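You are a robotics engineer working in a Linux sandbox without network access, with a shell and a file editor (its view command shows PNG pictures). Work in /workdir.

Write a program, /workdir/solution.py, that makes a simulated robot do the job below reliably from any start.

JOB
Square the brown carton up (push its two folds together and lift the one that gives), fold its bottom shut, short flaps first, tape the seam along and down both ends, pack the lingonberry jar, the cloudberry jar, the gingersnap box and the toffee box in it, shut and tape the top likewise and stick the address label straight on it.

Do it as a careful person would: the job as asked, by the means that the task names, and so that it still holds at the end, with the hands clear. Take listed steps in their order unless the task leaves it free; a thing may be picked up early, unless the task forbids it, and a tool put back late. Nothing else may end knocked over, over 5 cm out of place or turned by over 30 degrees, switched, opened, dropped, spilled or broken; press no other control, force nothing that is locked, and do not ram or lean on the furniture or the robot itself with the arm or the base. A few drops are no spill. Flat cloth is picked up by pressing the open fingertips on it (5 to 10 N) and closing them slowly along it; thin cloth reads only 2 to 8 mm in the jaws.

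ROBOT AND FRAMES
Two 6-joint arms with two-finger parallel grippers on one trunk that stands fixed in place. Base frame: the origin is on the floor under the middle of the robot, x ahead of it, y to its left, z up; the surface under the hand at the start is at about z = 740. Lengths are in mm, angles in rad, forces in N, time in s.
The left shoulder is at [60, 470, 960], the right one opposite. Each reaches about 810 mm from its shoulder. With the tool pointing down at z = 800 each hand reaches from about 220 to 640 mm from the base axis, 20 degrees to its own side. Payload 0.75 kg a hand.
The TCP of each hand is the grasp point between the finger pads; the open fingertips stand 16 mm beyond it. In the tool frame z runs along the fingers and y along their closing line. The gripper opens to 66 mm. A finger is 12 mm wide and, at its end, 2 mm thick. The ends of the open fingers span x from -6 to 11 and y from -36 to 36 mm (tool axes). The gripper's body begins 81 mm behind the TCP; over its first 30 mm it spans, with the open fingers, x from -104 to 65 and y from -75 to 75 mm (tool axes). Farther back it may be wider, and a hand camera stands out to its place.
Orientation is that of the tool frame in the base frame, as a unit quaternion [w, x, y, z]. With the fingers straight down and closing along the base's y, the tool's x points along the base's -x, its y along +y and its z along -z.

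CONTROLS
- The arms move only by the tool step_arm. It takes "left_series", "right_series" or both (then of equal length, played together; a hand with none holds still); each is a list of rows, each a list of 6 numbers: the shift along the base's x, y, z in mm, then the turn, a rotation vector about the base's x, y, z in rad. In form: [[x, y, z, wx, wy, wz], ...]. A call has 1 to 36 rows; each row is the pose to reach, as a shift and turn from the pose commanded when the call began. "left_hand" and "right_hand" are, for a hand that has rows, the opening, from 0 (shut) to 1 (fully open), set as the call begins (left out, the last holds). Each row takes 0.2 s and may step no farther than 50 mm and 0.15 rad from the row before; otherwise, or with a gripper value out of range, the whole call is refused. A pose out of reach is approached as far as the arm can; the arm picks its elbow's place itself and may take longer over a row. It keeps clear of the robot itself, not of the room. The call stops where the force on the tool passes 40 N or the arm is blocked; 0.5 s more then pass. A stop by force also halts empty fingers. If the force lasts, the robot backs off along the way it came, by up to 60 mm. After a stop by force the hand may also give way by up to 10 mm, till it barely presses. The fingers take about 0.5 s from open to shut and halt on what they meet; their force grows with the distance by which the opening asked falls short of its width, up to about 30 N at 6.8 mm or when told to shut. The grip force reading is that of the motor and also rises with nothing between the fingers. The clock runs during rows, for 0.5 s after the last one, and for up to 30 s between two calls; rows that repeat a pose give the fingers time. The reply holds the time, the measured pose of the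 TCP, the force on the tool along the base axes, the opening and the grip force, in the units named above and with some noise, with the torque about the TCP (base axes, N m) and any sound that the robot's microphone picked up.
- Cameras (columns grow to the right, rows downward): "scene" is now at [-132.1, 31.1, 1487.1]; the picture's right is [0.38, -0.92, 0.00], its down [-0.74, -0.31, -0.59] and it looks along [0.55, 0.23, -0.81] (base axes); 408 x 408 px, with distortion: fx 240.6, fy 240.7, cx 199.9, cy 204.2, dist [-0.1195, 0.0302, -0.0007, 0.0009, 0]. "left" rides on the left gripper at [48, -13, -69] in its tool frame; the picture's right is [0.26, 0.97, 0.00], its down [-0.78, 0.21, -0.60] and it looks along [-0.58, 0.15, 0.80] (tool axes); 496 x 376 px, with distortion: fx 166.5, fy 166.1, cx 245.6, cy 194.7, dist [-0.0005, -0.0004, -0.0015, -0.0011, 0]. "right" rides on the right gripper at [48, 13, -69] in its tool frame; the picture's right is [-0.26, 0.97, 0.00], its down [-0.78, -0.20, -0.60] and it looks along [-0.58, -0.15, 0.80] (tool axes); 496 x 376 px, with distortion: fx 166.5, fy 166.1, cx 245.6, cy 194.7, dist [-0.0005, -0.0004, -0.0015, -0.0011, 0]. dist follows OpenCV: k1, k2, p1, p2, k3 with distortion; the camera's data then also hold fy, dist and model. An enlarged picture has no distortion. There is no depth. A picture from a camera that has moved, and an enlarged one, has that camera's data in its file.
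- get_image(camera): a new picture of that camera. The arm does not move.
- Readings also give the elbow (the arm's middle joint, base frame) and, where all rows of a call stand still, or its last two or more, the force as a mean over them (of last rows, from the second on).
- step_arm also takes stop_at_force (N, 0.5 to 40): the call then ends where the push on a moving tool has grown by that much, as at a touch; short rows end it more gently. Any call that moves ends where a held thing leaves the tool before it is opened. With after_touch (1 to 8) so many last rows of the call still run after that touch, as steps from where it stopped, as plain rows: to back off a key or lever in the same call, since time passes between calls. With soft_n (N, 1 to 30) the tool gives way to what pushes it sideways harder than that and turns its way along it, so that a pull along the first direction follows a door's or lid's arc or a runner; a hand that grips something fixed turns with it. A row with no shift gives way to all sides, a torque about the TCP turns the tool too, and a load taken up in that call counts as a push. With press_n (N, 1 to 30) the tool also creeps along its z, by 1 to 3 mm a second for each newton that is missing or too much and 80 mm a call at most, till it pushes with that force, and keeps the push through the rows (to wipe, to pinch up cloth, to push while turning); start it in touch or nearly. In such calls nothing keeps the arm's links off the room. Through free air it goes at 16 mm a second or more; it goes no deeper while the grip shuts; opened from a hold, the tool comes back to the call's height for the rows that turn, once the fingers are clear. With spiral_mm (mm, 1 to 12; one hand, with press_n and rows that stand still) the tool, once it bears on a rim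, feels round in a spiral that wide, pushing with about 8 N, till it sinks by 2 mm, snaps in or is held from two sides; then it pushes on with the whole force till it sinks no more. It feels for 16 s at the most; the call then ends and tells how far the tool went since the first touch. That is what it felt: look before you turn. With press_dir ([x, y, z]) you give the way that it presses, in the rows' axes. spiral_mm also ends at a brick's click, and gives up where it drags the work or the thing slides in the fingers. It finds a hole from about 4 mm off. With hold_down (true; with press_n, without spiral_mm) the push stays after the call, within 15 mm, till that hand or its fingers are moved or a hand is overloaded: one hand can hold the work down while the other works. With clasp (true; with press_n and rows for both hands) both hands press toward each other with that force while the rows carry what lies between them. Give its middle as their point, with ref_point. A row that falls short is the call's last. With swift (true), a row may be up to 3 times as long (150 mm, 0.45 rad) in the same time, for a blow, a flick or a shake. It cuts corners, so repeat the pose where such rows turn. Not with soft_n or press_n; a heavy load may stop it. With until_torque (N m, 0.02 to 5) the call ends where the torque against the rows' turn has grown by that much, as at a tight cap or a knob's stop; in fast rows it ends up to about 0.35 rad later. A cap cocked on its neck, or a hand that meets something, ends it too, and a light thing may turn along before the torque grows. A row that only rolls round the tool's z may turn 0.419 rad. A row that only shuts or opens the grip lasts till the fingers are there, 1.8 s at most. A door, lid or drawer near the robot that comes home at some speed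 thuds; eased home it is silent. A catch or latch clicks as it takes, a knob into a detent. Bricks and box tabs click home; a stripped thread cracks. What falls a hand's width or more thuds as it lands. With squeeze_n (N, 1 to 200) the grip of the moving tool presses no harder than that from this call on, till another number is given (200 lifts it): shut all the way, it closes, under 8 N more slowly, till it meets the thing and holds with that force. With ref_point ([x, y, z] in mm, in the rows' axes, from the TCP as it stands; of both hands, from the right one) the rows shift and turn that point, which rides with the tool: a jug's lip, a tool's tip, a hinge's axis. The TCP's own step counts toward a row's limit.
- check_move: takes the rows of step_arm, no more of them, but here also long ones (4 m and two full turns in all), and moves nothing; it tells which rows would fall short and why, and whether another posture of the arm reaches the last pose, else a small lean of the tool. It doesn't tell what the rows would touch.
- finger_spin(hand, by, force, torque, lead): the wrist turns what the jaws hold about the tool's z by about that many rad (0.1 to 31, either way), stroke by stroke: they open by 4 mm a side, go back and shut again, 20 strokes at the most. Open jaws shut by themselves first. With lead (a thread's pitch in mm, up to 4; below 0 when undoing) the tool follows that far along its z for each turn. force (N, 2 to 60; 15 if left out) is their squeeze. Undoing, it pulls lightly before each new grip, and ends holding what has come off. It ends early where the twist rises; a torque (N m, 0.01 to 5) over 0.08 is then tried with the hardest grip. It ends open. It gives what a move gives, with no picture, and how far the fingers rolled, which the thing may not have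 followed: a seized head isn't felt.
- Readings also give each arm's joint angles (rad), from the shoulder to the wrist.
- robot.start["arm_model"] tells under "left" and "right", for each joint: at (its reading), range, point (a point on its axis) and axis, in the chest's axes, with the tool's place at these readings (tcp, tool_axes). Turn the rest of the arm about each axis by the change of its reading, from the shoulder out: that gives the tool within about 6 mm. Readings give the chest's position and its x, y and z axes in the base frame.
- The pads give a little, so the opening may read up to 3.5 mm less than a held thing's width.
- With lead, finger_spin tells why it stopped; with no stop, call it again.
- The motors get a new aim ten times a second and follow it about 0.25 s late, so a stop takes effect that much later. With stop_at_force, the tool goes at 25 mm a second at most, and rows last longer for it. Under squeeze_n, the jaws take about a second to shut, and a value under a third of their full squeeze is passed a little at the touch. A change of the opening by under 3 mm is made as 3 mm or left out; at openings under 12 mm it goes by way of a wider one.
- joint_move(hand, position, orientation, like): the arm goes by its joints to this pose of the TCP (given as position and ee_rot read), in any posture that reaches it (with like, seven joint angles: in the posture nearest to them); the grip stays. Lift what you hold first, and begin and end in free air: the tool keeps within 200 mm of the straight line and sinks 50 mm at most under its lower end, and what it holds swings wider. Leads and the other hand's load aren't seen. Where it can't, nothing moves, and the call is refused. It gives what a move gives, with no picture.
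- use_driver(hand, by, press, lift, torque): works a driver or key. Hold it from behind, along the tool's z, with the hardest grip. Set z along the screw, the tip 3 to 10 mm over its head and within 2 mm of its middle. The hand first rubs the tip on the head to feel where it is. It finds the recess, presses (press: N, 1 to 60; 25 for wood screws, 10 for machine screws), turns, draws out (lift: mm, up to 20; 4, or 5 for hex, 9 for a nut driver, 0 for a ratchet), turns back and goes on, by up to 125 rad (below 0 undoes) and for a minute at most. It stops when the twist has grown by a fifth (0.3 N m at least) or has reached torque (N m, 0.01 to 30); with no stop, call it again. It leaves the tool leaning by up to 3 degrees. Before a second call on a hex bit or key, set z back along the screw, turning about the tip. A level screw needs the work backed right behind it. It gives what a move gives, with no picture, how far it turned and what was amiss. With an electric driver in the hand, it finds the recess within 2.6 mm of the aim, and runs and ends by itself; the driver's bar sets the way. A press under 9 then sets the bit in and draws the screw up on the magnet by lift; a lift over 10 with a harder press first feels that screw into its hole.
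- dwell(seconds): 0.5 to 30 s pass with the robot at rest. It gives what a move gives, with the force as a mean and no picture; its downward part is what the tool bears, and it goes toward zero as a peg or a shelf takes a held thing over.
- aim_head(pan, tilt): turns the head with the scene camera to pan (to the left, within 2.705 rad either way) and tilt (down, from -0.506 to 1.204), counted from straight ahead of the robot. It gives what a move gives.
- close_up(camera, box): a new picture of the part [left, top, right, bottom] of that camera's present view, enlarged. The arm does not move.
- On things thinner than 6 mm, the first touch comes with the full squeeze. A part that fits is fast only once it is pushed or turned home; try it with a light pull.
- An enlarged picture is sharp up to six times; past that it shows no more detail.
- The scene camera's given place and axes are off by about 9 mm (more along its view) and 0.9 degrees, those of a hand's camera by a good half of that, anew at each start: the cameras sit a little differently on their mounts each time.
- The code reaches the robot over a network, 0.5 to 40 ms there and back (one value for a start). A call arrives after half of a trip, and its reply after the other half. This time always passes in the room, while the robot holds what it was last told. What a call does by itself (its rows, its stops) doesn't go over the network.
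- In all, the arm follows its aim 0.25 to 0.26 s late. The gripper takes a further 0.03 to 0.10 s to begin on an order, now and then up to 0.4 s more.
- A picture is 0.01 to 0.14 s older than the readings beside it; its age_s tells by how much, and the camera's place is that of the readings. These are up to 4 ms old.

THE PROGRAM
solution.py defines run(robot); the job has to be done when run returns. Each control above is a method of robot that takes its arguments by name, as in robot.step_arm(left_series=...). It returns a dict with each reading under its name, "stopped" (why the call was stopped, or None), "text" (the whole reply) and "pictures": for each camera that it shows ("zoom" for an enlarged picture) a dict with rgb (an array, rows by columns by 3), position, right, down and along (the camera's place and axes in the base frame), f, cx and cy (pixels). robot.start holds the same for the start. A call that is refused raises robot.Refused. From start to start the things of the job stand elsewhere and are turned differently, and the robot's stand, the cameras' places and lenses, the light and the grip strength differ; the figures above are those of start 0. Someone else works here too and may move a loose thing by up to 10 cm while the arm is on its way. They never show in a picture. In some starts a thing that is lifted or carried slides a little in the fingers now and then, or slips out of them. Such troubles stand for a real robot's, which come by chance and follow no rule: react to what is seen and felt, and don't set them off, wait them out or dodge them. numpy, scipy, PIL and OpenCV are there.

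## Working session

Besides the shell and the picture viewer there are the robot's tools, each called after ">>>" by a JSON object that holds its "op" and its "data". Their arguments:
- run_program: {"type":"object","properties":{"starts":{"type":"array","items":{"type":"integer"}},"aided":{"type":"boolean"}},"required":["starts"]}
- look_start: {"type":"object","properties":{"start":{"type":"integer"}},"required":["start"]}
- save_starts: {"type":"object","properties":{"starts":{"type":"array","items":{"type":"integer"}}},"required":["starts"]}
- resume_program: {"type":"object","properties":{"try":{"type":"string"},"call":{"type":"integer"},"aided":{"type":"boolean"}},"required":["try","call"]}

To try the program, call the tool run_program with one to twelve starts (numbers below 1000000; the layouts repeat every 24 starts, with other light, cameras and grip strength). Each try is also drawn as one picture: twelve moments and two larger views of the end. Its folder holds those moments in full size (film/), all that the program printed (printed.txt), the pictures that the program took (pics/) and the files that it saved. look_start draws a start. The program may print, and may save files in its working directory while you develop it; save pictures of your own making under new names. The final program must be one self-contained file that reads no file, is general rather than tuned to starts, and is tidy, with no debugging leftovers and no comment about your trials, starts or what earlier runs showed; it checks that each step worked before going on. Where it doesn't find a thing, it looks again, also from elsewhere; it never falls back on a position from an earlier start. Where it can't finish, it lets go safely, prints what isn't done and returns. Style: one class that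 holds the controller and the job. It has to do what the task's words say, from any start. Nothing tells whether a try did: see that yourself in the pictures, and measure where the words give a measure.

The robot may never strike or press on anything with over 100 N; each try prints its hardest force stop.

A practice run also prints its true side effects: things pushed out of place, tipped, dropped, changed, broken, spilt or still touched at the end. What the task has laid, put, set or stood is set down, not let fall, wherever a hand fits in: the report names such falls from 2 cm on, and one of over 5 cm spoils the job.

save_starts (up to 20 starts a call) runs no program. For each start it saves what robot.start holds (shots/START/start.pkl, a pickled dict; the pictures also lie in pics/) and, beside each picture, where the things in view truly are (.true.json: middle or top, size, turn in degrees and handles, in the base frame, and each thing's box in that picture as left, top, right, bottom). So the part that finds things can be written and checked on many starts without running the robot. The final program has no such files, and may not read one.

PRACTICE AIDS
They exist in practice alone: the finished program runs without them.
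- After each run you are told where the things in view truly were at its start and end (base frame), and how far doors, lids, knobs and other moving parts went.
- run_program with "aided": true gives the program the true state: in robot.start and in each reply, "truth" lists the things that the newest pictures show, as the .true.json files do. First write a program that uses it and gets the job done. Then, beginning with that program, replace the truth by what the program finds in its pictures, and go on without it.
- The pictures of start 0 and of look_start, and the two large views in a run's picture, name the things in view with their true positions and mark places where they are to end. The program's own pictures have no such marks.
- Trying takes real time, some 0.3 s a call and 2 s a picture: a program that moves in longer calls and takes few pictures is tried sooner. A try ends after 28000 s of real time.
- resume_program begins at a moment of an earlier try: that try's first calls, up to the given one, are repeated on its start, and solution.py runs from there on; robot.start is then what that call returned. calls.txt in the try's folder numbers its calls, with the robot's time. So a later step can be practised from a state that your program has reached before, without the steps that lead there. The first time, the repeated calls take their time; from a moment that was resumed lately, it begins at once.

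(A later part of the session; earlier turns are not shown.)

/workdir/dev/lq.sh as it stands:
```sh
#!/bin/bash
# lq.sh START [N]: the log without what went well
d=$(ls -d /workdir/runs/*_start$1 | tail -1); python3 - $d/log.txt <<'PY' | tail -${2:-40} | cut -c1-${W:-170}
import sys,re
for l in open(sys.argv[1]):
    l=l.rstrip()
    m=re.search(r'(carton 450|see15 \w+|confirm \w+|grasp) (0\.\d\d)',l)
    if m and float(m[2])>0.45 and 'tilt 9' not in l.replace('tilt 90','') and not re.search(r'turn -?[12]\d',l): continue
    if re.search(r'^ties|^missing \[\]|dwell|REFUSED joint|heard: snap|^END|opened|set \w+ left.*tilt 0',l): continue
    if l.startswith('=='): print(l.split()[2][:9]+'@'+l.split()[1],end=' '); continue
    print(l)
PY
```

```bash
cd /workdir/dev; cat c5_job.py
```

```text
class Job:
    # ------------------------------------------------------- what steps share

    def pick(self, what, ways, grips, touch=(), without=(), **options):
        """The way with the most room for a step: its key, its paths and the postures in which it begins."""
        room, key, paths, tracks = self.choose(ways, self.obstacles('carton', *without), list(touch), openings=for_both(grips), **options)
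        if room < -8:
            raise Failed(f'there is no room to {what}')
        return key, paths, {h: t[0] for h, t in tracks.items()}

    def begin(self, starts, opening):
        """Bring hands to where a step begins; a hand that has no part in it waits aside."""
        self.park(*[h for h in HANDS if h not in starts])
        self.travel(starts, {h: for_both(opening)[h] for h in starts})

    def go_to_carton(self, starts, opening):
        self.begin(starts, opening)
        self.confirm_carton()

    def leave_carton(self, expected, *others):
        self.set_carton(expected)
        self.park(*HANDS)
        self.see_carton(*others)

    def work(self, poses, **options):
        """Follow poses that are given in the carton's floor frame."""
        self.follow(on_floor(self.carton, poses), **options)

    def press(self, poses, stride, **options):
        """The same where the hands may be held up; says whether they may still press harder."""
        went = self.play(self.trace(on_floor(self.carton, poses), stride), **options)
        return went and max(np.linalg.norm(self.reading[h + '_ft_force']) for h in poses[0]) < 33

    def rise(self, hands, by, stride=12):
        self.follow({h: [raised(self.aimed(h), by)] for h in hands}, stride=stride)

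    def across(self):
        """From the left fingertips to the right ones."""
        return np.subtract(*[position + axes @ TOE for position, axes in map(self.pose, HANDS[::-1])])

    def reach_across(self):
        return np.linalg.norm(self.across())

    def come_down(self, hand, name, pose):
        """Lower the open hand round a thing, looking on the way whether it is still there; gives the pose reached."""
        shift = self.confirm(name, hand)
        self.follow({hand: [raised((pose[0] + shift, pose[1]), 36)]})
        self.settle(hand, within=2.5)
        pose = pose[0] + self.confirm(name, hand, shift), pose[1]
        self.follow({hand: [raised(pose, 33), pose]}, stride=8)
        if self.lag(hand)[2] < -12:
            raise Failed(f'the hand has come down on the {name}')
        return pose

    def touch_down(self, poses):
        """Lower the hands to about these poses, till they bear on something; gives how far each then is above its pose."""
        def pressing(hand):
            return vec(-self.lag(hand)[2] / 3.5, self.reading[hand + '_ft_force'][2] / 9)

        self.work([lifted(poses, 22)])
        self.work([lifted(poses, 7)], stride=4, rest=1)
        free, loose = {h: pressing(h) for h in poses}, list(poses)
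        for height in np.arange(5, -18, -2):
            self.work([{h: raised(poses[h], height) for h in loose}], rest=1)
            loose = [h for h in loose if (pressing(h) - free[h]).max() < 1]
            if not loose:
                return {h: self.pose(h)[0][2] - TABLE - poses[h][0][2] for h in poses}
        raise Failed('a hand finds nothing to bear on')

    # ---------------------------------------------------------- squaring it up

    def squaring(self):
        """Where the flat carton is to be squared up, and how far it is shoved meanwhile."""
        if 'flat' not in self.places:
            self.places['flat'] = self.squaring_place(self.carton)[1]
        if self.places['flat'] is None:
            raise Failed('there is no room to square the carton up')
        return self.places['flat']

    def drag(self):
        goal = self.squaring()[0]
        _, paths, starts = self.pick('drag the carton', self.drag_ways(self.carton, goal), 66)
        self.go_to_carton(starts, 66)
        level = self.touch_down({h: relative(self.carton['floor'], path[1]) for h, path in paths.items()})
        self.follow({h: [raised(pose, level[h] - 1.5) for pose in path[2:]] for h, path in paths.items()}, stride=7, press_n=8, press_dir=[0, 0, -1])
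        self.rise(paths, 65)
        for hand in paths:
            self.take_in(hand, 1.0)
        self.leave_carton(goal, self.carton)

    def square_up(self):
        before, lean = self.carton, self.carton['lean']
        shove = self.squaring()[1] if lean < FLAT else 0
        keys, paths, starts = self.pick('square the carton up', self.square_ways(self.carton, shove), 0)
        self.go_to_carton(starts, 0)
        if lean >= FLAT:
            self.touch_down({'left': raised(relative(self.carton['floor'], paths['left'][1]), -1)})
            self.follow({'right': paths['right'][1:2]})
        elif self.lift_fold(shove, keys, (7.8, 6.5, 9.0)[self.tries['square_up', None] % 3 - 1]):
            lean = 60
        else:
            return self.leave_carton(before, *leaning(before))
        self.bend_over(shove, keys, lean)
        self.leave_carton(squared(before, shove), *leaning(before))

    def lift_fold(self, shove, keys, height):
        """Push the flat carton's folds together, the right one at this height, and lift it; says whether it came up."""
        def at(lean, squeeze, sink=2.5):
            return {h: raised(self.at_fold(h, lean, squeeze, shove, *keys[h]), level[h] - sink * (h == 'left')) for h in HANDS}

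        level = dict.fromkeys(HANDS, 0.0)
        level = self.touch_down({h: raised(pose, -(pose[0] + pose[1] @ HEEL)[2]) for h, pose in at(2, -12).items()})
        lean = math.degrees((height - 2) / 140)
        self.work([at(lean, -12)], stride=1)
        self.settle('right', within=0.7)
        self.work([{'left': at(lean, 0)['left']}], stride=4)
        self.slack['left'] *= 0.3       # its joints' friction holds the left hand, and would add to the force that is read
        pressed, flat = 0.0, None
        for squeeze in range(5, 56, 3):
            gentle = self.press([at(lean + 0.24 * max(0.0, pressed - 5), squeeze)], 4, rest=1)
            pressed = self.reach_across() - 340 + squeeze
            if pressed > 8:
                flat = flat or self.reach_across()
                if self.reach_across() < flat - 3:
                    break
                if pressed > 40 or not gentle:
                    self.call('dwell', seconds=3)
                    break
        self.press([at(22, 0.7 * squeeze), at(35, 0.35 * squeeze)], 6)
        if self.has_opened():
            self.work([at(48, 4), at(60, 2, 0)], stride=6)
            return True
        if self.reach_across() > 334:
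            self.press([at(22, 0.4 * squeeze), at(4, 0.4 * squeeze), at(4, -14)], 6)
        else:
            self.rise(['right'], 30)
            self.work([at(45, -12)], stride=6)
        self.rise(HANDS, 60)
        return False

    def bend_over(self, shove, keys, lean):
        """Take the carton well past square, so that it is about square when it has sprung back."""
        def at(*leans):
            return [{h: self.at_fold(h, a, 2 * (a < 85), shove, *keys[h]) for h in HANDS} for a in leans]

        self.work(at(*[a for a in (20, 35, 48, 60, 70, 80, 88, 95, 102, 110, 120) if a > min(lean, 119)]), stride=6)
        for lean in (130, 138, 146):
            if not self.press(at(lean), 6):
                break
        self.work(at(lean - 12, 110, 100, 89), stride=8)
        self.work([{h: (p + vec(SIDE[h] * 14, 0, 6), r) for h, (p, r) in at(88)[0].items()}])

    # ------------------------------------------------------ carrying the carton

    def workplace(self):
        """The carton as it is to stand while its next end is shut."""
        top = UPRIGHT if BOTTOM_UP in self.taped else BOTTOM_UP
        if top not in self.places:
            self.places[top] = self.working_place(top)[1]
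        if self.places[top] is None:
            raise Failed('there is no room to work on the carton')
        return self.places[top]

    def turn(self, goal):
        before = self.carton
        _, paths, starts = self.pick('turn the carton', self.turn_ways(before, goal), 0)
        self.go_to_carton(starts, 0)
        self.follow({h: p[1:2] for h, p in paths.items()}, stride=12)
        self.settle(*HANDS)
        self.follow({h: p[2:] for h, p in paths.items()}, stride=6, swing=0.05)
        self.rise(HANDS, 60)
        self.leave_carton(goal, before)

    def stand_up(self):
        """One move toward the workplace: straight there, or first up on its end, or first round to where that can be done."""
        before, goal = self.carton, self.workplace()
        if before['top'] is None and min(self.carrying_room(before, goal), self.room_for(self.pinch_ways(before, goal), 30, 0)) < 6:
            top = goal['top']
            room, goal = self.standing_place(before, top)
            turned = self.turning_place(before, top, room + 2)[1] if room < 2 else None
            if turned:
                return self.turn(turned)
            if goal is None:
                raise Failed('there is no room to stand the carton up')
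        _, paths, starts = self.pick('carry the carton', self.pinch_ways(before, goal), 30)
        (hand, path), = paths.items()
        self.go_to_carton(starts, 30)
        self.settle(hand)
        self.follow({hand: path[1:2]}, stride=8)
        self.grip({hand: 0})
        self.follow({hand: path[2:-2]}, stride=15)
        self.follow({hand: path[-2:-1]}, stride=4)
        self.grip({hand: 30})
        self.follow({hand: path[-1:]}, stride=12)
        self.leave_carton({**goal, 'upper': before['upper'].copy()}, before)

    def roll_over(self):
        """Take the carton between both hands and roll it a quarter turn."""
        before, goal = self.carton, self.lying_place(self.carton)[1]
        if goal is None:
            raise Failed('there is no room to turn the carton over')
        _, paths, starts = self.pick('clasp the carton', self.clasp_ways(before, goal), CLASPING, kink=0.4)
        self.go_to_carton(starts, CLASPING)
        self.follow({h: p[1:2] for h, p in paths.items()})
        self.settle(*HANDS)
        self.follow({h: p[2:3] for h, p in paths.items()}, stride=4)
        shift = dict.fromkeys(HANDS, 0.0)
        for k, part in ((2, 0.5), *zip(range(2, 13), [1] * 11)):
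            axis, lags = unit(self.across()), {h: self.lag(h) - shift[h] for h in HANDS}
            if k > 2 or part == 1:
                shift = {h: shift[h] + 0.6 * (lags[h] - axis * (axis @ (lags[h] - lags[OTHER[h]])) / 2) for h in HANDS}
            self.push = {h: (TIP * UP, -SIDE[h] * part * 11 * axis @ p[k][1]) for h, p in paths.items()}
            self.follow({h: [(p[k][0] + shift[h], p[k][1])] for h, p in paths.items()}, stride=8, swing=0.06, rest=2 * (k == 2))
            self.note_clasp(paths, k)
            if self.reach_across() < 2 * END - 16:
                break
        self.bear(dict.fromkeys(HANDS))
        axis = unit(self.across())
        self.follow({h: [(self.aimed(h)[0] + SIDE[h] * 22 * axis, self.aimed(h)[1])] for h in HANDS}, stride=6)
        self.rise(HANDS, 50)
        self.leave_carton({**goal, 'lean': before['lean']}, before)

    # ---------------------------------------------------------------- the flaps

    def with_flaps(self, angle, *which):
        return {**self.carton, 'upper': np.where(np.isin(np.arange(4), which), angle, self.carton['upper'])}

    def fold_short_flaps(self):
        def at(*angles):
            return [{h: self.at_short_flap(h, top, a, *keys[h]) for h in HANDS} for a in angles]

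        top = self.carton['top']
        keys, _, starts = self.pick('fold the short flaps', self.short_flap_ways(self.carton), 66)
        self.go_to_carton(starts, 66)
        self.work(at(-25))
        self.work(at(*range(-15, 121, 15)), stride=10)
        self.work(at(135, 145, 155, 163) if top == BOTTOM_UP else at(135, 144), stride=4)
        self.call('dwell', seconds=4)
        self.work(at(125, 105, 80, 50), stride=12)
        self.rise(HANDS, 50)
        self.leave_carton(self.with_flaps(90 if top == BOTTOM_UP else 80, 1, 3))

    def fold_long_flaps(self):
        empty = self.carton['top'] == BOTTOM_UP
        (first, side, *_), paths, starts = self.pick('fold a long flap', self.first_flap_ways(self.carton), 50, carton_boxes(self.carton, *SIDES))
        second = OTHER[first]
        self.go_to_carton(starts, {first: ASTRIDE * empty, second: 30 if empty else 66})
        self.follow({h: p[1:2] for h, p in paths.items()}, stride=10)
        if empty:
            self.grip({second: 0})
        self.follow({first: paths[first][2:]}, stride=8)
        self.bear({first: -22 * UP})
        if empty:
            self.grip({second: 30})
        self.follow({second: paths[second][:1]}, stride=12)
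        self.set_carton(self.with_flaps(90, 1 + side))
        _, path, starts = self.pick('fold the other long flap', self.long_flap_ways(self.carton, second, -side), 0,
                                    self.arm_boxes(first, self.aim[first]), enough=10)
        paths.update(path)
        self.travel(starts, {second: 0})
        self.follow({second: paths[second][1:]}, stride=8)
        self.bear({second: -13 * UP})
        self.bear(dict.fromkeys(HANDS))
        self.follow({h: [p[-1], p[-2], p[-4], raised(p[-5], 10), raised(p[-5], 50)] for h, p in paths.items()}, stride=12)
        self.leave_carton(self.with_flaps(48, 0, 2))

    def splay(self):
        def at(*angles):
            return [{h: self.at_long_flap(h, UPRIGHT, a, 55, *keys[h], True) for h in HANDS} for a in angles]

        keys, _, starts = self.pick('bend the long flaps out', self.splay_ways(self.carton), 0)
        self.go_to_carton(starts, 0)
        self.work(at(20, *range(0, -111, -22)), stride=8)
        self.call('dwell', seconds=4)
        self.work(at(-85, -60, -35), stride=10)
        self.rise(HANDS, 60)
        self.leave_carton(self.with_flaps(SPLAYED[0], 0, 2))

    # ------------------------------------------------------------------- taping

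    def take_gun(self):
        self.see('gun')
        _, paths, starts = self.pick('take the tape gun', self.gun_ways(self.things['gun']), 45, without=('gun',), bends={'right': 1}, enough=5)
        self.begin(starts, 45)
        path = paths['right']
        self.come_down('right', 'gun', path[1])
        self.grip({'right': 0}, 5)
        if abs(self.width('right') - HANDLE) > 4:
            raise Failed('the hand has not got the tape gun by its handle')
        self.places.setdefault('gun', self.things['gun'])
        self.follow({'right': path[2:-1]}, stride=10, swing=0.06)
        del self.world['gun']
        self.set_grasp(GUN_GRASP)
        self.opening['right'] = HANDLE
        self.follow({'right': path[-1:]}, stride=12)

    def put_gun_back(self):
        """It is laid down the way it was taken up, so that its nose is on the table before the hand gets steep."""
        def way():
            self.see_grasp()
< truncated lines 302-321 >
...his force, and keep it to the seam.
        Pressed on, the gun swivels in the jaws till the roller lies flat, which then runs in line with the TCP."""
        poses = [self.at_seam(self.grasp, self.carton['top'], *s, self.steer, self.tilt) for s in stations]
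        normal = outline(self.carton['top'], stations[-1][0])[1]
        self.push['right'] = self.grasp[0] + self.grasp[1] @ ROLLER, -force * normal @ poses[-1][1]
        self.work([{'right': pose} for pose in poses], **options)
        stray = relative(self.carton['floor'], self.pose('right'))[0][1] - poses[-1][0][1] + self.steer if force > 6 else self.roller()[1]
        self.steer = np.clip(self.steer - 0.8 * stray, -12, 12)
        if self.width('right') < HANDLE - 8:
            raise Failed('the tape gun has slipped out')

    def stick(self, way, lean, most=25.0):
        """Press the roller on till the tape is heard to take, or with the most force; gives the force."""
        self.guide((way, lean, 8), stride=10, rest=1)
        self.guide((way, lean, 0), stride=3, rest=1)
        for force in np.arange(2.5, most + 0.1, 2.5):
            self.guide((way, lean, 0), force=force, rest=2)
            if 'rip' in self.heard():
                break
        return force

    def roll_on(self, force, *stations):
        """Roll the tape on through stations (way, lean), pressing harder where it isn't heard to run."""
        silent = 0
        for station in stations:
            self.guide((*station, 0), force=force, stride=6)
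            silent = 0 if 'rip' in self.heard() else silent + 1
            if silent > 1:
                raise Failed('the tape does not run')
            force += 4 * silent
        return force

    def hold_down(self, hold, clear, opening):
        top = self.carton['top']
        self.travel({'left': self.posture('left', within(self.carton['floor'], self.on_top(top, clear + 20, *hold)))}, {'left': opening})
        self.work([{'left': self.on_top(top, z, *hold)} for z in (clear, -5)], stride=9)
        self.bear({'left': -20 * UP})

    def let_go(self):
        self.bear({'left': None})
        self.rise(['left'], 40, 9)
        self.set_carton(self.with_flaps(90, *range(4)))
        self.park('left')

    def tape(self):
        """One strip: up the right end, along the seam and down the left end, while the left hand holds the carton."""
        before, top, shut = self.carton, self.carton['top'], self.with_flaps(90, *range(4))
        self.take_gun()
        self.see_grasp()
        (lean, hold), _, starts = self.pick('tape the right end', self.first_end_ways(shut, self.grasp), {'left': 66, 'right': HANDLE},
                                            carton_boxes(shut), bends=TAPING)
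        self.travel({'right': starts['right']}, pace=0.6)
        self.confirm_carton()
        self.hold_down(hold, 45, 66)
        self.see_grasp(True)
        self.steer = self.tilt = 0.0
        self.guide((FIRST - 12, lean, 0), force=self.stick(FIRST, lean) + 2, stride=6)
        self.guide((FIRST - 14, lean, 8), (112, lean, 14), stride=6)
        self.stick(130, lean)
        self.guide((128, lean, 12), (110, 0.7 * lean, 16), (92, -10, 16), stride=8)
        force = self.roll_on(self.stick(92, -10) + 5, (68, -5), (44, 0), (20, 0))
        self.let_go()
        self.roll_on(force, (-3, 5), (-26, 10), (-49, 10), (-72, 10), (-95, 10))
        _, lean, self.tilt, hold = self.last_end_way(self.carton, self.grasp, self.obstacles('carton'))
        self.steer = 0.0
        self.guide((-95, 15, 11), (-111, 35, 12), (-125, 78, 12), (-134, 78, 12), stride=7)
        self.hold_down(hold, 10, HOLDING)
        self.see_grasp()
        self.roll_on(self.stick(-134, 78, 15) + 2.5, (-151, (78 + lean) / 2), (LAST, lean))
        self.guide((LAST, lean, 16), stride=5)
        self.let_go()
        self.work([{'right': self.cutting(self.grasp, top)}], stride=10)
        self.put_gun_back()
        self.see_carton(before)
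        if self.is_taped():
            self.taped.add(top)

    # ------------------------------------------------------------------ packing

    def take_item(self, hand, name, dips):
        """Lift an item; gives the dip at which the hand holds it."""
        room, dip, paths, tracks = self.item_room(hand, name, self.things[name], dips, rolls=ROLLS if hand == 'left' else (0,))
        if room < -8:
            raise Failed(f'there is no room to take the {name}')
        rolled = abs(paths[hand][1][1][2, 1])
        self.begin({hand: tracks[hand][0]}, min(66, SIZES[name][1] + GAPE + 25 * rolled))
        on = self.come_down(hand, name, paths[hand][1])
        above = raised(on, 75)
        self.grip({hand: 0}, 6, squeeze_n=200 if 'jar' in name else 9)
        if not self.has_item(hand, name):
            raise Failed(f'the hand has not got the {name}')
        self.opening[hand] = SIZES[name][1]
        del self.world[name]
        self.load[hand] = name, self.things[name], [above, on]
        self.held[hand] = self.item_in_hand(name, dip)
        self.follow({hand: [above]}, stride=10)
        return dip

    def has_item(self, hand, name):
        """A jar is held by its lid, and a box may be held aslant."""
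        least, most = (-12, 4) if 'jar' in name else (-6, 13)
        return least < self.width(hand) - SIZES[name][1] < most

    def set_item(self, hand, name, frame, path, packing=False):
        self.travel({hand: inverse(hand, *path[0], 1)[0]}, pace=0.8)
        if packing:
            self.confirm_carton()
        if not self.has_item(hand, name):
            raise Failed(f'the {name} has slipped out')
        self.follow({hand: path[1:-1] + [raised(path[-1], 12)]}, stride=12)
        if packing and self.lag(hand)[2] < -16 and self.tries['pack', name] < 5:
            self.follow({hand: path[-2::-1]}, stride=10)
            raise Failed(f'the {name} does not go down into the carton')
        self.settle(hand)
        self.follow({hand: path[-1:]}, stride=4)
        self.grip({hand: min(66, max(SIZES[name][1], self.width(hand)) + 10)}, 4, squeeze_n=200)
        self.held[hand], self.load[hand] = [], None
        self.follow({hand: path[-2::-1]}, stride=10)
        self.set_thing(name, (frame[0], rz(yaw_of(frame))))
        self.note_set(hand, name)

    def left_dips(self, name):
        """The most room that the left hand has to take an item, and the dips that leave it enough."""
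        rooms = {dip: self.item_room('left', name, self.things[name], [dip], rolls=ROLLS)[0] for dip in (75, 60, 48, 88)}
        return max(rooms.values()), [dip for dip, room in rooms.items() if room >= min(3, max(rooms.values()) - 1)]

    def shift_item(self, name, place, dips):
        if place is None:
            raise Failed(f'there is no room to set the {name} down')
        _, dip, paths, _ = self.item_room('left', name, place, dips)
        self.take_item('left', name, [dip])
        self.set_item('left', name, place, paths['left'])
        self.park('left')

    def set_aside(self, name):
        self.see(name)
        dips = self.left_dips(name)[1]
        self.shift_item(name, self.spare_place(name, dips)[1], dips)

    def unpacked(self):
        """The items that are still to go in: the boxes first, and from right to left."""
        return sorted(set(ITEMS) - set(self.packed), key=lambda name: ('jar' in name, self.things[name][0][1]))

    def pack(self):
        """Put the next item in, or pass it on to where the right hand can take it, or set a jar aside that hems it in."""
        name, *rest = self.unpacked()
        self.see(name)
        ways, frame = self.ways_in(name), self.things[name]
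        right = self.item_room('right', name, frame, ways)[0]
        if right < 3:
            left, dips = self.left_dips(name)
            room, place = self.passing_place(name, dips, ways)
            jars = [jar for jar in rest if 'jar' in jar and np.linalg.norm(self.things[jar][0] - frame[0]) < 110]
            if jars and max(right, min(left, room)) < 1:
                return self.set_aside(jars[0])
            if min(left, room) > right + 2 and self.tries['pack', name] < 4:
                return self.shift_item(name, place, dips)
        self.set_item('right', name, *ways[self.take_item('right', name, ways)], packing=True)
        view = self.look_by('right')
        self.park('right')
        if self.is_packed(name, view):
            self.packed.append(name)
        self.see_carton()
        if len(self.packed) == len(ITEMS):
            self.world = {k: v for k, v in self.world.items() if k not in ITEMS}

    # ---------------------------------------------------------------- labelling

    def label(self):
        self.see('label')
        ways = dict(self.peel_ways(self.things['label']))
        rooms = {key: self.room_for(self.laying_way(key), 0, -50) for key in ways}
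        key, paths, starts = self.pick('take the label', [way for way in ways.items() if rooms[way[0]] >= min(-3, max(rooms.values()))], 20,
                                       self.world['label'] + self.world['carton'], ('label',))
        path = paths['left']
        self.begin(starts, 20)
        self.confirm('label')
        self.follow({'left': path[1:2]})
        self.settle('left')
        self.follow({'left': path[2:3]}, stride=6)
        self.grip({'left': 0}, 5)
        self.follow({'left': path[3:]}, stride=6)
        self.travel(self.pick('lay the label on', self.laying_way(key), 0)[2], pace=0.6)
        if not self.feeder_is_bare():
            raise Failed('the label has stayed on the feeder')
        try:
            self.confirm_carton()
        except Failed:
            self.see_carton()
        self.lay_label(self.laying_way(key)[0][1]['left'])
        self.labelled = self.find_label()

    def lay_label(self, path):
        """The right hand holds the label while the left one lets go, and then pats and wipes it on."""
        def on(x, z=0.0):
            return {'right': raised(self.on_label(x, skew, dip), z)}

        skew, dip = self.pick('wipe the label', self.wipe_ways(), 44, carton_boxes(self.carton))[0]
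        self.follow({'left': path[1:2]})
        self.settle('left')
        for part in (path[2:4], path[4:6], path[6:9]):
            self.follow({'left': part}, stride=5)
        self.travel({'right': self.posture('right', within(self.carton['floor'], on(30, 40)['right']))}, {'right': 44})
        self.work([on(30, 2), on(30, -7)], stride=6)
        self.grip({'left': 13})
        self.follow({'left': path[9:]}, stride=5)
        self.work([on(30, 12)])
        self.park('left')
        for x in range(48, -49, -16):
            self.work([on(x, 10), on(x, -2)], stride=6)
            self.bear({'right': -10 * UP})
            self.push.clear()
            self.work([on(x, 10)], stride=6)
        self.work([on(-48, 22), on(50, 22)], grips={'right': 6})
        self.work([on(50, -4), on(-52, -4), on(-52, 30)], stride=6)
        self.leave_carton(self.carton)

    # ------------------------------------------------------------------ the job

    def init_job(self):
        self.carton, self.places, self.load = None, {}, dict.fromkeys(HANDS)
        self.taped, self.packed, self.labelled = set(), [], False
        self.steer = self.tilt = 0.0
        self.tries = collections.Counter()

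    def astray(self, place, step):
        """Whether the carton is too far from a place; the more often it was taken there, the less exact it has to be."""
        off, tries = relative(self.carton['floor'], place['floor']), self.tries[step, self.carton['top']]
        return tries < 4 and (np.linalg.norm(off[0]) > 14 + 7 * tries or abs(yaw_of(off)) > 5 + 2 * tries)

    def next_step(self):
        """What the carton, as it was last seen, needs next."""
        top, lean, flaps = (self.carton[k] for k in ('top', 'lean', 'upper'))
        if top is None:
            if lean < FLAT and self.astray(self.squaring()[0], 'drag'):
                return self.drag
            return self.square_up if lean < 74 else self.stand_up
        if top in self.taped:
            return self.roll_over if top == BOTTOM_UP else self.label
        if not self.packed and np.abs(flaps).max() < 25 and self.astray(self.workplace(), 'stand_up'):
            return self.stand_up
        if top == UPRIGHT and len(self.packed) < len(ITEMS):
            return self.splay if max(flaps[::2]) > -35 and not self.packed else self.pack
        if min(flaps[::2]) > 25:
            return self.tape
        return self.fold_short_flaps if min(flaps[1::2]) < 62 else self.fold_long_flaps

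    def let_everything_go(self):
        """After a mishap: put down what the hands carry, take them off the carton and bring them aside."""
        self.push.clear()
        if self.grasp is not None and self.width('right') < HANDLE - 8:
            self.set_grasp(None)
        for hand in HANDS:
            if self.load[hand] and not self.has_item(hand, self.load[hand][0]):
                self.held[hand], self.load[hand] = [], None
            if not self.held[hand]:
                self.grip({hand: np.clip(self.width(hand) + 16, 30, 66)}, squeeze_n=200)
        for hand in HANDS:
            with contextlib.suppress(Failed):
                self.rise([hand], 30)
                self.rise([hand], 50)
        self.park(*[h for h in HANDS if not self.held[h]])
        if self.grasp is not None:
            self.put_gun_back()
        for hand in HANDS:
            if self.load[hand]:
                self.set_item(hand, *self.load[hand])
        self.park(*HANDS)

    def do_job(self):
        mishaps = 0
        while not self.labelled:
            try:
                step = self.next_step()
                key = step.__name__, self.unpacked()[0] if step == self.pack else self.carton['top']
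                self.tries[key] += 1
                if self.tries[key] > 6:
                    break
                step()
            except (Failed, self.robot.Refused) as mishap:
                print(f'Mishap: {mishap}.')
                mishaps += 1
                self.let_everything_go()
                if mishaps > 10:
                    break
                self.take_stock()

    def undone(self):
        steps = {'square the carton up': self.taped or (self.carton and self.carton['lean'] > 74), 'shut and tape the bottom': BOTTOM_UP in self.taped,
                 **{f'pack the {name}': name in self.packed for name in ITEMS},
                 'shut and tape the top': UPRIGHT in self.taped, 'stick the label on': self.labelled}
        return [step for step, done in steps.items() if not done]

    def run(self):
        try:
            self.get_ready()
            self.do_job()
        except (Failed, self.robot.Refused) as mishap:
            print(f'Giving up: {mishap}.')
            with contextlib.suppress(Failed, self.robot.Refused):
                self.let_everything_go()
        print('Not done: ' + ', '.join(self.undone()) + '.' if self.undone() else 'The carton is packed, taped and labelled.')
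```

```bash
cd /workdir/dev; sed -n 298,324p c5_job.py; for s in 151 154 162; do echo "#### $s"; W=190 ./lq.sh $s 70; echo; done
```

```text
    def put_gun_back(self):
        """It is laid down the way it was taken up, so that its nose is on the table before the hand gets steep."""
        def way():
            self.see_grasp()
            return self.pick('put the tape gun back', self.gun_ways_back(self.places['gun']), 45, bends={'right': 1}, held={'right': []}, enough=5)

        self.travel(way()[2], pace=0.6)
        place, paths, _ = way()
        path = paths['right']
        self.follow({'right': path[1:2]}, stride=10)
        self.set_grasp(None)
        self.set_thing('gun', place)
        self.follow({'right': path[2:-1]}, stride=8, swing=0.06)
        self.grip({'right': 45}, 4)
        self.follow({'right': path[-1:]}, stride=12)
        self.park('right')
        self.see('gun')

    def roller(self):
        """The roller's middle in the carton's floor frame, as the arm's readings have it."""
        return relative(self.carton['floor'], within(within(self.pose('right'), self.grasp), (ROLLER, np.eye(3))))[0]

    def guide(self, *stations, force=0.0, **options):
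        """Take the roller through stations (way, lean, off), pressing it on with about this force, and keep it to the seam.
        Pressed on, the gun swivels in the jaws till the roller lies flat, which then runs in line with the TCP."""
        poses = [self.at_seam(self.grasp, self.carton['top'], *s, self.steer, self.tilt) for s in stations]
        normal = outline(self.carton['top'], stations[-1][0])[1]
#### 151
drag@42    pick drag the carton 9 {'left': (-80, 55, 25), 'right': (160, 70, 0)}
square_up@55    pick square the carton up 6 {'left': (0, 66, 38), 'right': (0, 62, 0)}
STOP 87 stopped in row 4 (left hand): the force on the tool passed its limit at 40 N (the readings
stand_up@91 103 206s carton 450 0.31 [ 341. -241.] -66 lean 90 [-3.  2.  6.  3.] | err [ 9. 21.] -12 tilt 90 lean 77 [ 1. -1.  0.  1.]
105 206s carton 800 0.63 [ 322. -250.] -54 lean 78 [ 0.  1. -1.  0.] | err [ 5. -0.] -0 tilt 90 lean 77 [ 1. -1.  0.  1.]
stand_up@105 117 232s carton 450 0.38 [ 351. -170.] -52 lean 87 [-0.  4. -2.  1.] | err [  2. -18.] -10 tilt 90 lean 77 [ 1. -1. -0.  1.]
119 232s carton 800 0.65 [ 364. -158.] -42 lean 78 [ 0.  0. -2.  1.] | err [ 3. -1.] -0 tilt 90 lean 77 [ 1. -1. -0.  1.]
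fold_shor@119 fold_long@129 tape@144 148    confirm gun 0.37 [ 376. -588.] [ 0. -2.  0.] 0 tilt 0
151    confirm gun 0.25 [ 374. -588.] [-2. -2.  0.] 0 tilt 0
   way right 5.4s [-45  30  99  35 108 119] [-47   8 100 129   0  89] [ -8  35 111 -59 -70  94]
   way right 3.2s [  95   11  103   69  -54 -124] [ 25   4  74  81  39 -12] [ 6 17 93 60 97 57] [-45  29 100  33 109 118]
roll_over@231 stand_up@259 stand_up@271 281 572s carton 450 0.48 [ 365. -160.] -50 lean 92 [-5. -0.  2.  1.] | err [3. 1.] -0 tilt 92 lean 93 [ 1.  0. -1.  0.]
283 572s carton 800 0.47 [ 365. -160.] -50 lean 92 [-5. -0.  2.  1.] | err [3. 1.] -0 tilt 92 lean 93 [ 1.  0. -1.  0.]
285 572s carton 1300 0.47 [ 365. -160.] -50 lean 92 [-5. -1.  2.  1.] | err [3. 1.] -0 tilt 92 lean 93 [ 1.  0. -1.  0.]
splay@285    pick bend the long flaps out 8 {'left': (1, 12, 50), 'right': (-1, 25, 50)}
293 604s carton 450 0.50 [ 372. -161.] -53 lean 93 [-68.  -1. -56.   3.] | err [2. 1.] 0 tilt 91 lean 93 [-65.   0. -63.   0.]
pack@293 310    set toffee right [52. 25. 26.] -90 tilt 2
pack@313 pack@329 346    set ginger right [-58.  14.  32.] 89 tilt 2
pack@349 pack@365 382    set cloudb right [-0. 30. 40.] 76 tilt 2
pack@385 pack@402 419    set lingon right [ -0. -35.  39.] 8 tilt 2
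fold_shor@422 fold_long@432 tape@446 450    confirm gun 0.37 [ 373. -587.] [ 0. -2.  0.] 1 tilt 0
453    confirm gun 0.25 [ 371. -587.] [-2. -3.  0.] 0 tilt 0
472   grasp 0.42 turn -0 err [-5. -2. -2.] w 21.9
Mishap: the tape does not run.
tape@527 531    confirm gun 0.38 [ 371. -588.] [-3. -2.  0.] 1 tilt 0
534    confirm gun 0.27 [ 373. -588.] [-0. -2.  0.] 0 tilt 0
553   grasp 0.41 turn -1 err [-5. -2.  1.] w 21.9
Mishap: the tape does not run.
tape@621 625    confirm gun 0.38 [ 372. -588.] [-3. -3.  0.] 1 tilt 0
628    confirm gun 0.25 [ 373. -589.] [-1. -3.  0.] 0 tilt 0
688   grasp 0.47 turn -11 err [ -5. -16.  29.] w 22.2
fold_long@701 716 1379s carton 800 0.48 [ 370. -115.] -55 lean 92 [13. 95. 65. 85.] | err [-0.  0.] -0 tilt 90 lean 93 [90. 90. 90. 90.]
718 1379s carton 1300 0.30 [294. -92.] -91 lean 91 [-63. 100.  36.  -2.] | err [-62. -49.] -36 tilt 90 lean 93 [90. 90. 90. 90.]
fold_long@718 733 1418s carton 800 0.46 [ 374. -111.] -55 lean 93 [13. 94. 65. 82.] | err [0. 1.] 0 tilt 90 lean 93 [90. 90. 90. 90.]
735 1418s carton 1300 0.33 [294. -87.] -90 lean 94 [-63.  95.  48.  -0.] | err [-64. -51.] -35 tilt 90 lean 93 [90. 90. 90. 90.]
fold_long@735 750 1458s carton 800 0.47 [ 378. -107.] -55 lean 93 [12. 94. 65. 82.] | err [1. 1.] 0 tilt 90 lean 93 [90. 90. 90. 90.]
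752 1458s carton 1300 0.24 [ 703. -100.] -89 lean 92 [46. 95. 47. 86.] | err [178. 274.] -33 tilt 90 lean 93 [90. 90. 90. 90.]
fold_long@752 fold_long@765 780 1532s carton 800 0.49 [ 382. -102.] -55 lean 93 [11. 90. 66. 80.] | err [0. 1.] 0 tilt 90 lean 93 [90. 90. 90. 90.]
fold_long@780 Not done: shut and tape the top, stick the label on.

#### 154
square_up@42    pick square the carton up 5 {'left': (25, 62, 20), 'right': (25, 62, 0)}
stand_up@81    pick carry the carton 4 6
   way right 6.2s [-12 -21 106   0  96 -12] [  -1  -24  151   83  -24 -124] [  -5    1  161  122   30 -151]
stand_up@95 105 188s carton 450 0.33 [ 345. -168.] -62 lean 89 [-2.  4. -8. -1.] | err [  1. -19.] -12 tilt 90 lean 78 [ 0. -1.  1. -0.]
107 188s carton 800 0.61 [ 362. -157.] -51 lean 78 [-1. -1.  1. -1.] | err [3. 1.] -0 tilt 90 lean 78 [ 0. -1.  1. -0.]
fold_shor@107 fold_long@117 tape@132 136    confirm gun 0.38 [ 427. -589.] [-0.  1.  0.] 0 tilt 0
139    confirm gun 0.27 [ 428. -588.] [1. 2. 0.] 0 tilt 0
   way right 6.8s [-42  34  91  41 108 126] [-54  21  84  86  54  99] [-14  -2 115 -74 -56 127] [ -9  31 121 -51 -71  87]
154   grasp 0.44 turn -1 err [-3. -2.  0.] w 21.9
195   grasp 0.31 turn -10 err [ -0. -24.  32.] w 23.0
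195   grasp 0.31 turn 34 err [-19. -24. -91.] w 23.0
roll_over@212 stand_up@240 stand_up@250 260 517s carton 450 0.40 [ 366. -138.] -50 lean 91 [-7. -3.  4. -0.] | err [4. 4.] 0 tilt 93 lean 93 [ 1. -0. -0.  0.]
262 517s carton 800 0.40 [ 366. -138.] -50 lean 91 [-7.  0.  5. -1.] | err [5. 4.] 0 tilt 93 lean 93 [ 1. -0. -0.  0.]
264 517s carton 1300 0.36 [747.  -7.] -82 lean 89 [-16. -15.   4.  -2.] | err [145. 382.] -32 tilt 93 lean 93 [ 1. -0. -0.  0.]
splay@264 266   confirm 0.41  err [5. 4.] 0 tilt 93 lean 93 [ 1. -0. -0.  0.]
272 551s carton 450 0.50 [ 376. -137.] -53 lean 94 [-69.  -1.  30.   2.] | err [5. 2.] 0 tilt 91 lean 93 [-66.  -0. -58.  -1.]
splay@272 280 574s carton 450 0.45 [ 378. -135.] -53 lean 94 [-72.  -1. -55.   2.] | err [4. 2.] -0 tilt 91 lean 93 [-69.  -0. -62.  -0.]
282 574s carton 800 0.46 [ 376. -134.] -53 lean 93 [-72.  -2. -53.   3.] | err [2. 2.] -0 tilt 91 lean 93 [-69.  -0. -62.  -0.]
284 574s carton 1300 0.47 [ 376. -134.] -53 lean 93 [-72.  -2. -53.   3.] | err [2. 2.] -0 tilt 91 lean 93 [-69.  -0. -62.  -0.]
pack@284 299    set toffee right [ 58. -27.  26.] 87 tilt 2
pack@303 pack@319 334    set ginger right [-58.  12.  33.] 90 tilt 2
337 684s carton 450 0.46 [ 379. -136.] -53 lean 94 [-72.  -1. -54.   2.] | err [5. 2.] 0 tilt 91 lean 93 [-68.  -0. -62.  -0.]
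339 684s carton 800 0.47 [ 378. -135.] -53 lean 93 [-72.  -1. -54.   3.] | err [4. 2.] 0 tilt 91 lean 93 [-68.  -0. -62.  -0.]
341 684s carton 1300 0.46 [ 378. -135.] -53 lean 93 [-72.  -1. -54.   3.] | err [4. 2.] 0 tilt 91 lean 93 [-68.  -0. -62.  -0.]
pack@341 pack@358 373    set cloudb right [-0. 32. 41.] 223 tilt 2
378 748s carton 800 0.47 [ 383. -136.] -53 lean 94 [-70.   0. -52.   3.] | err [5. 3.] 0 tilt 90 lean 93 [-68.  -0. -62.  -0.]
380 748s carton 1300 0.47 [ 381. -135.] -54 lean 93 [-70.  -1. -52.   5.] | err [4. 3.] -0 tilt 90 lean 93 [-68.  -0. -62.  -0.]
pack@380 pack@397 412    set lingon right [  1. -36.  40.] 9 tilt 2
415 811s carton 450 0.47 [ 380. -135.] -53 lean 93 [-72.  -1. -54.   3.] | err [4. 2.] 0 tilt 91 lean 93 [-69.  -0. -62.  -0.]
417 811s carton 800 0.47 [ 380. -135.] -54 lean 93 [-72.  -1. -54.   3.] | err [4. 3.] -0 tilt 91 lean 93 [-69.  -0. -62.  -0.]
419 811s carton 1300 0.47 [ 380. -135.] -54 lean 93 [-72.  -1. -54.   3.] | err [3. 3.] -0 tilt 91 lean 93 [-69.  -0. -62.  -0.]
fold_shor@419 429 841s carton 450 0.54 [ 380. -135.] -54 lean 92 [-71.  81.  31.  76.] | err [4. 2.] -0 tilt 91 lean 93 [-69.  81. -62.  79.]
fold_long@429 443 879s carton 450 0.12 [ 412. -160.] -63 lean 96 [48. 78. 48. 78.] | err [ 34. -75.] -40 tilt 93 lean 91 [ -5.  81. -62.  79.]
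445 879s carton 800 0.50 [414. -79.] -23 lean 90 [-7. 82. 19. 77.] | err [5. 1.] -1 tilt 93 lean 91 [ -5.  81. -62.  79.]
fold_long@445 STOP 455 stopped in row 5 (right hand): the force on the tool passed its limit at 40 N (the reading
460 925s carton 450 0.16 [398. -84.] -18 lean 89 [94. 83. 94. 77.] | err [ 26. 105.] -18 tilt 90 lean 91 [ -5.  80. -51.  78.]
462 925s carton 800 0.51 [ 375. -190.] 1 lean 91 [ -4.  82. -10.  80.] | err [ 2. -1.] 1 tilt 90 lean 91 [ -5.  80. -51.  78.]
fold_long@462    pick fold a long flap -27 ('left', 1, 12, 40)
Mishap: there is no room to fold a long flap.
fold_long@473    pick fold a long flap -27 ('left', 1, 12, 40)
Mishap: there is no room to fold a long flap.
fold_long@484    pick fold a long flap -27 ('left', 1, 12, 40)
Mishap: there is no room to fold a long flap.
fold_long@495    pick fold a long flap -27 ('left', 1, 12, 40)
Mishap: there is no room to fold a long flap.
fold_long@506 Not done: shut and tape the top, stick the label on.

#### 162
drag@42 square_up@54    pick square the carton up 7 {'left': (0, 66, 20), 'right': (0, 62, 20)}
stand_up@94 fold_shor@106 fold_long@116 tape@131 135    confirm gun 0.43 [ 486. -362.] [-1. -0.  0.] 1 tilt 0
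137    confirm gun 0.36 [ 486. -363.] [-1. -1.  0.] 1 tilt 0
   pick put the tape gun back 6
212 430s carton 800 0.47 [358. -85.] -49 lean 87 [12. 96. 66. 89.] | err [1. 1.] -0 tilt 90 lean 87 [90. 95. 90. 91.]
214 430s carton 1300 0.26 [ 930. -120.] -83 lean 83 [90. 90. 90. 90.] | err [408. 405.] -35 tilt 90 lean 87 [90. 95. 90. 91.]
fold_long@214 231 471s carton 800 0.31 [411.  23.] -83 lean 91 [48. 99. 45. 87.] | err [-44. 112.] -34 tilt 90 lean 87 [90. 95. 90. 91.]
233 471s carton 1300 0.39 [ 707. -299.] -90 lean 83 [-51.  96.  49.  -9.] | err [394. 120.] -42 tilt 90 lean 87 [90. 95. 90. 91.]
fold_long@233 250 511s carton 800 0.31 [411.  23.] -83 lean 91 [48. 98. 45. 85.] | err [-44. 112.] -34 tilt 90 lean 87 [90. 95. 90. 91.]
252 511s carton 1300 0.39 [ 707. -299.] -90 lean 83 [-51.  96.  49. -10.] | err [394. 119.] -42 tilt 90 lean 87 [90. 95. 90. 91.]
fold_long@252 269 551s carton 800 0.30 [411.  23.] -83 lean 90 [50. 99. 45. 84.] | err [-45. 111.] -34 tilt 90 lean 87 [90. 95. 90. 91.]
271 551s carton 1300 0.39 [ 707. -299.] -90 lean 83 [-51.  96.  49.  -9.] | err [394. 118.] -42 tilt 90 lean 87 [90. 95. 90. 91.]
fold_long@271 288 591s carton 800 0.31 [411.  23.] -83 lean 90 [ 48. 100.  45.  83.] | err [-45. 110.] -34 tilt 90 lean 87 [90. 95. 90. 91.]
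290 591s carton 1300 0.40 [ 708. -299.] -90 lean 83 [-51.  96.  49. -10.] | err [393. 117.] -42 tilt 90 lean 87 [90. 95. 90. 91.]
fold_long@290 307 631s carton 800 0.31 [411.  23.] -83 lean 90 [50. 99. 45. 83.] | err [-44. 111.] -34 tilt 90 lean 87 [90. 95. 90. 91.]
309 631s carton 1300 0.39 [ 708. -300.] -90 lean 83 [-51.  96.  49. -10.] | err [394. 118.] -42 tilt 90 lean 87 [90. 95. 90. 91.]
fold_long@309 Not done: shut and tape the bottom, pack the gingersnap box, pack the toffee box, pack the lingonberry jar, pack the cloudberry jar, shut and tape the top, stick the label on.
```

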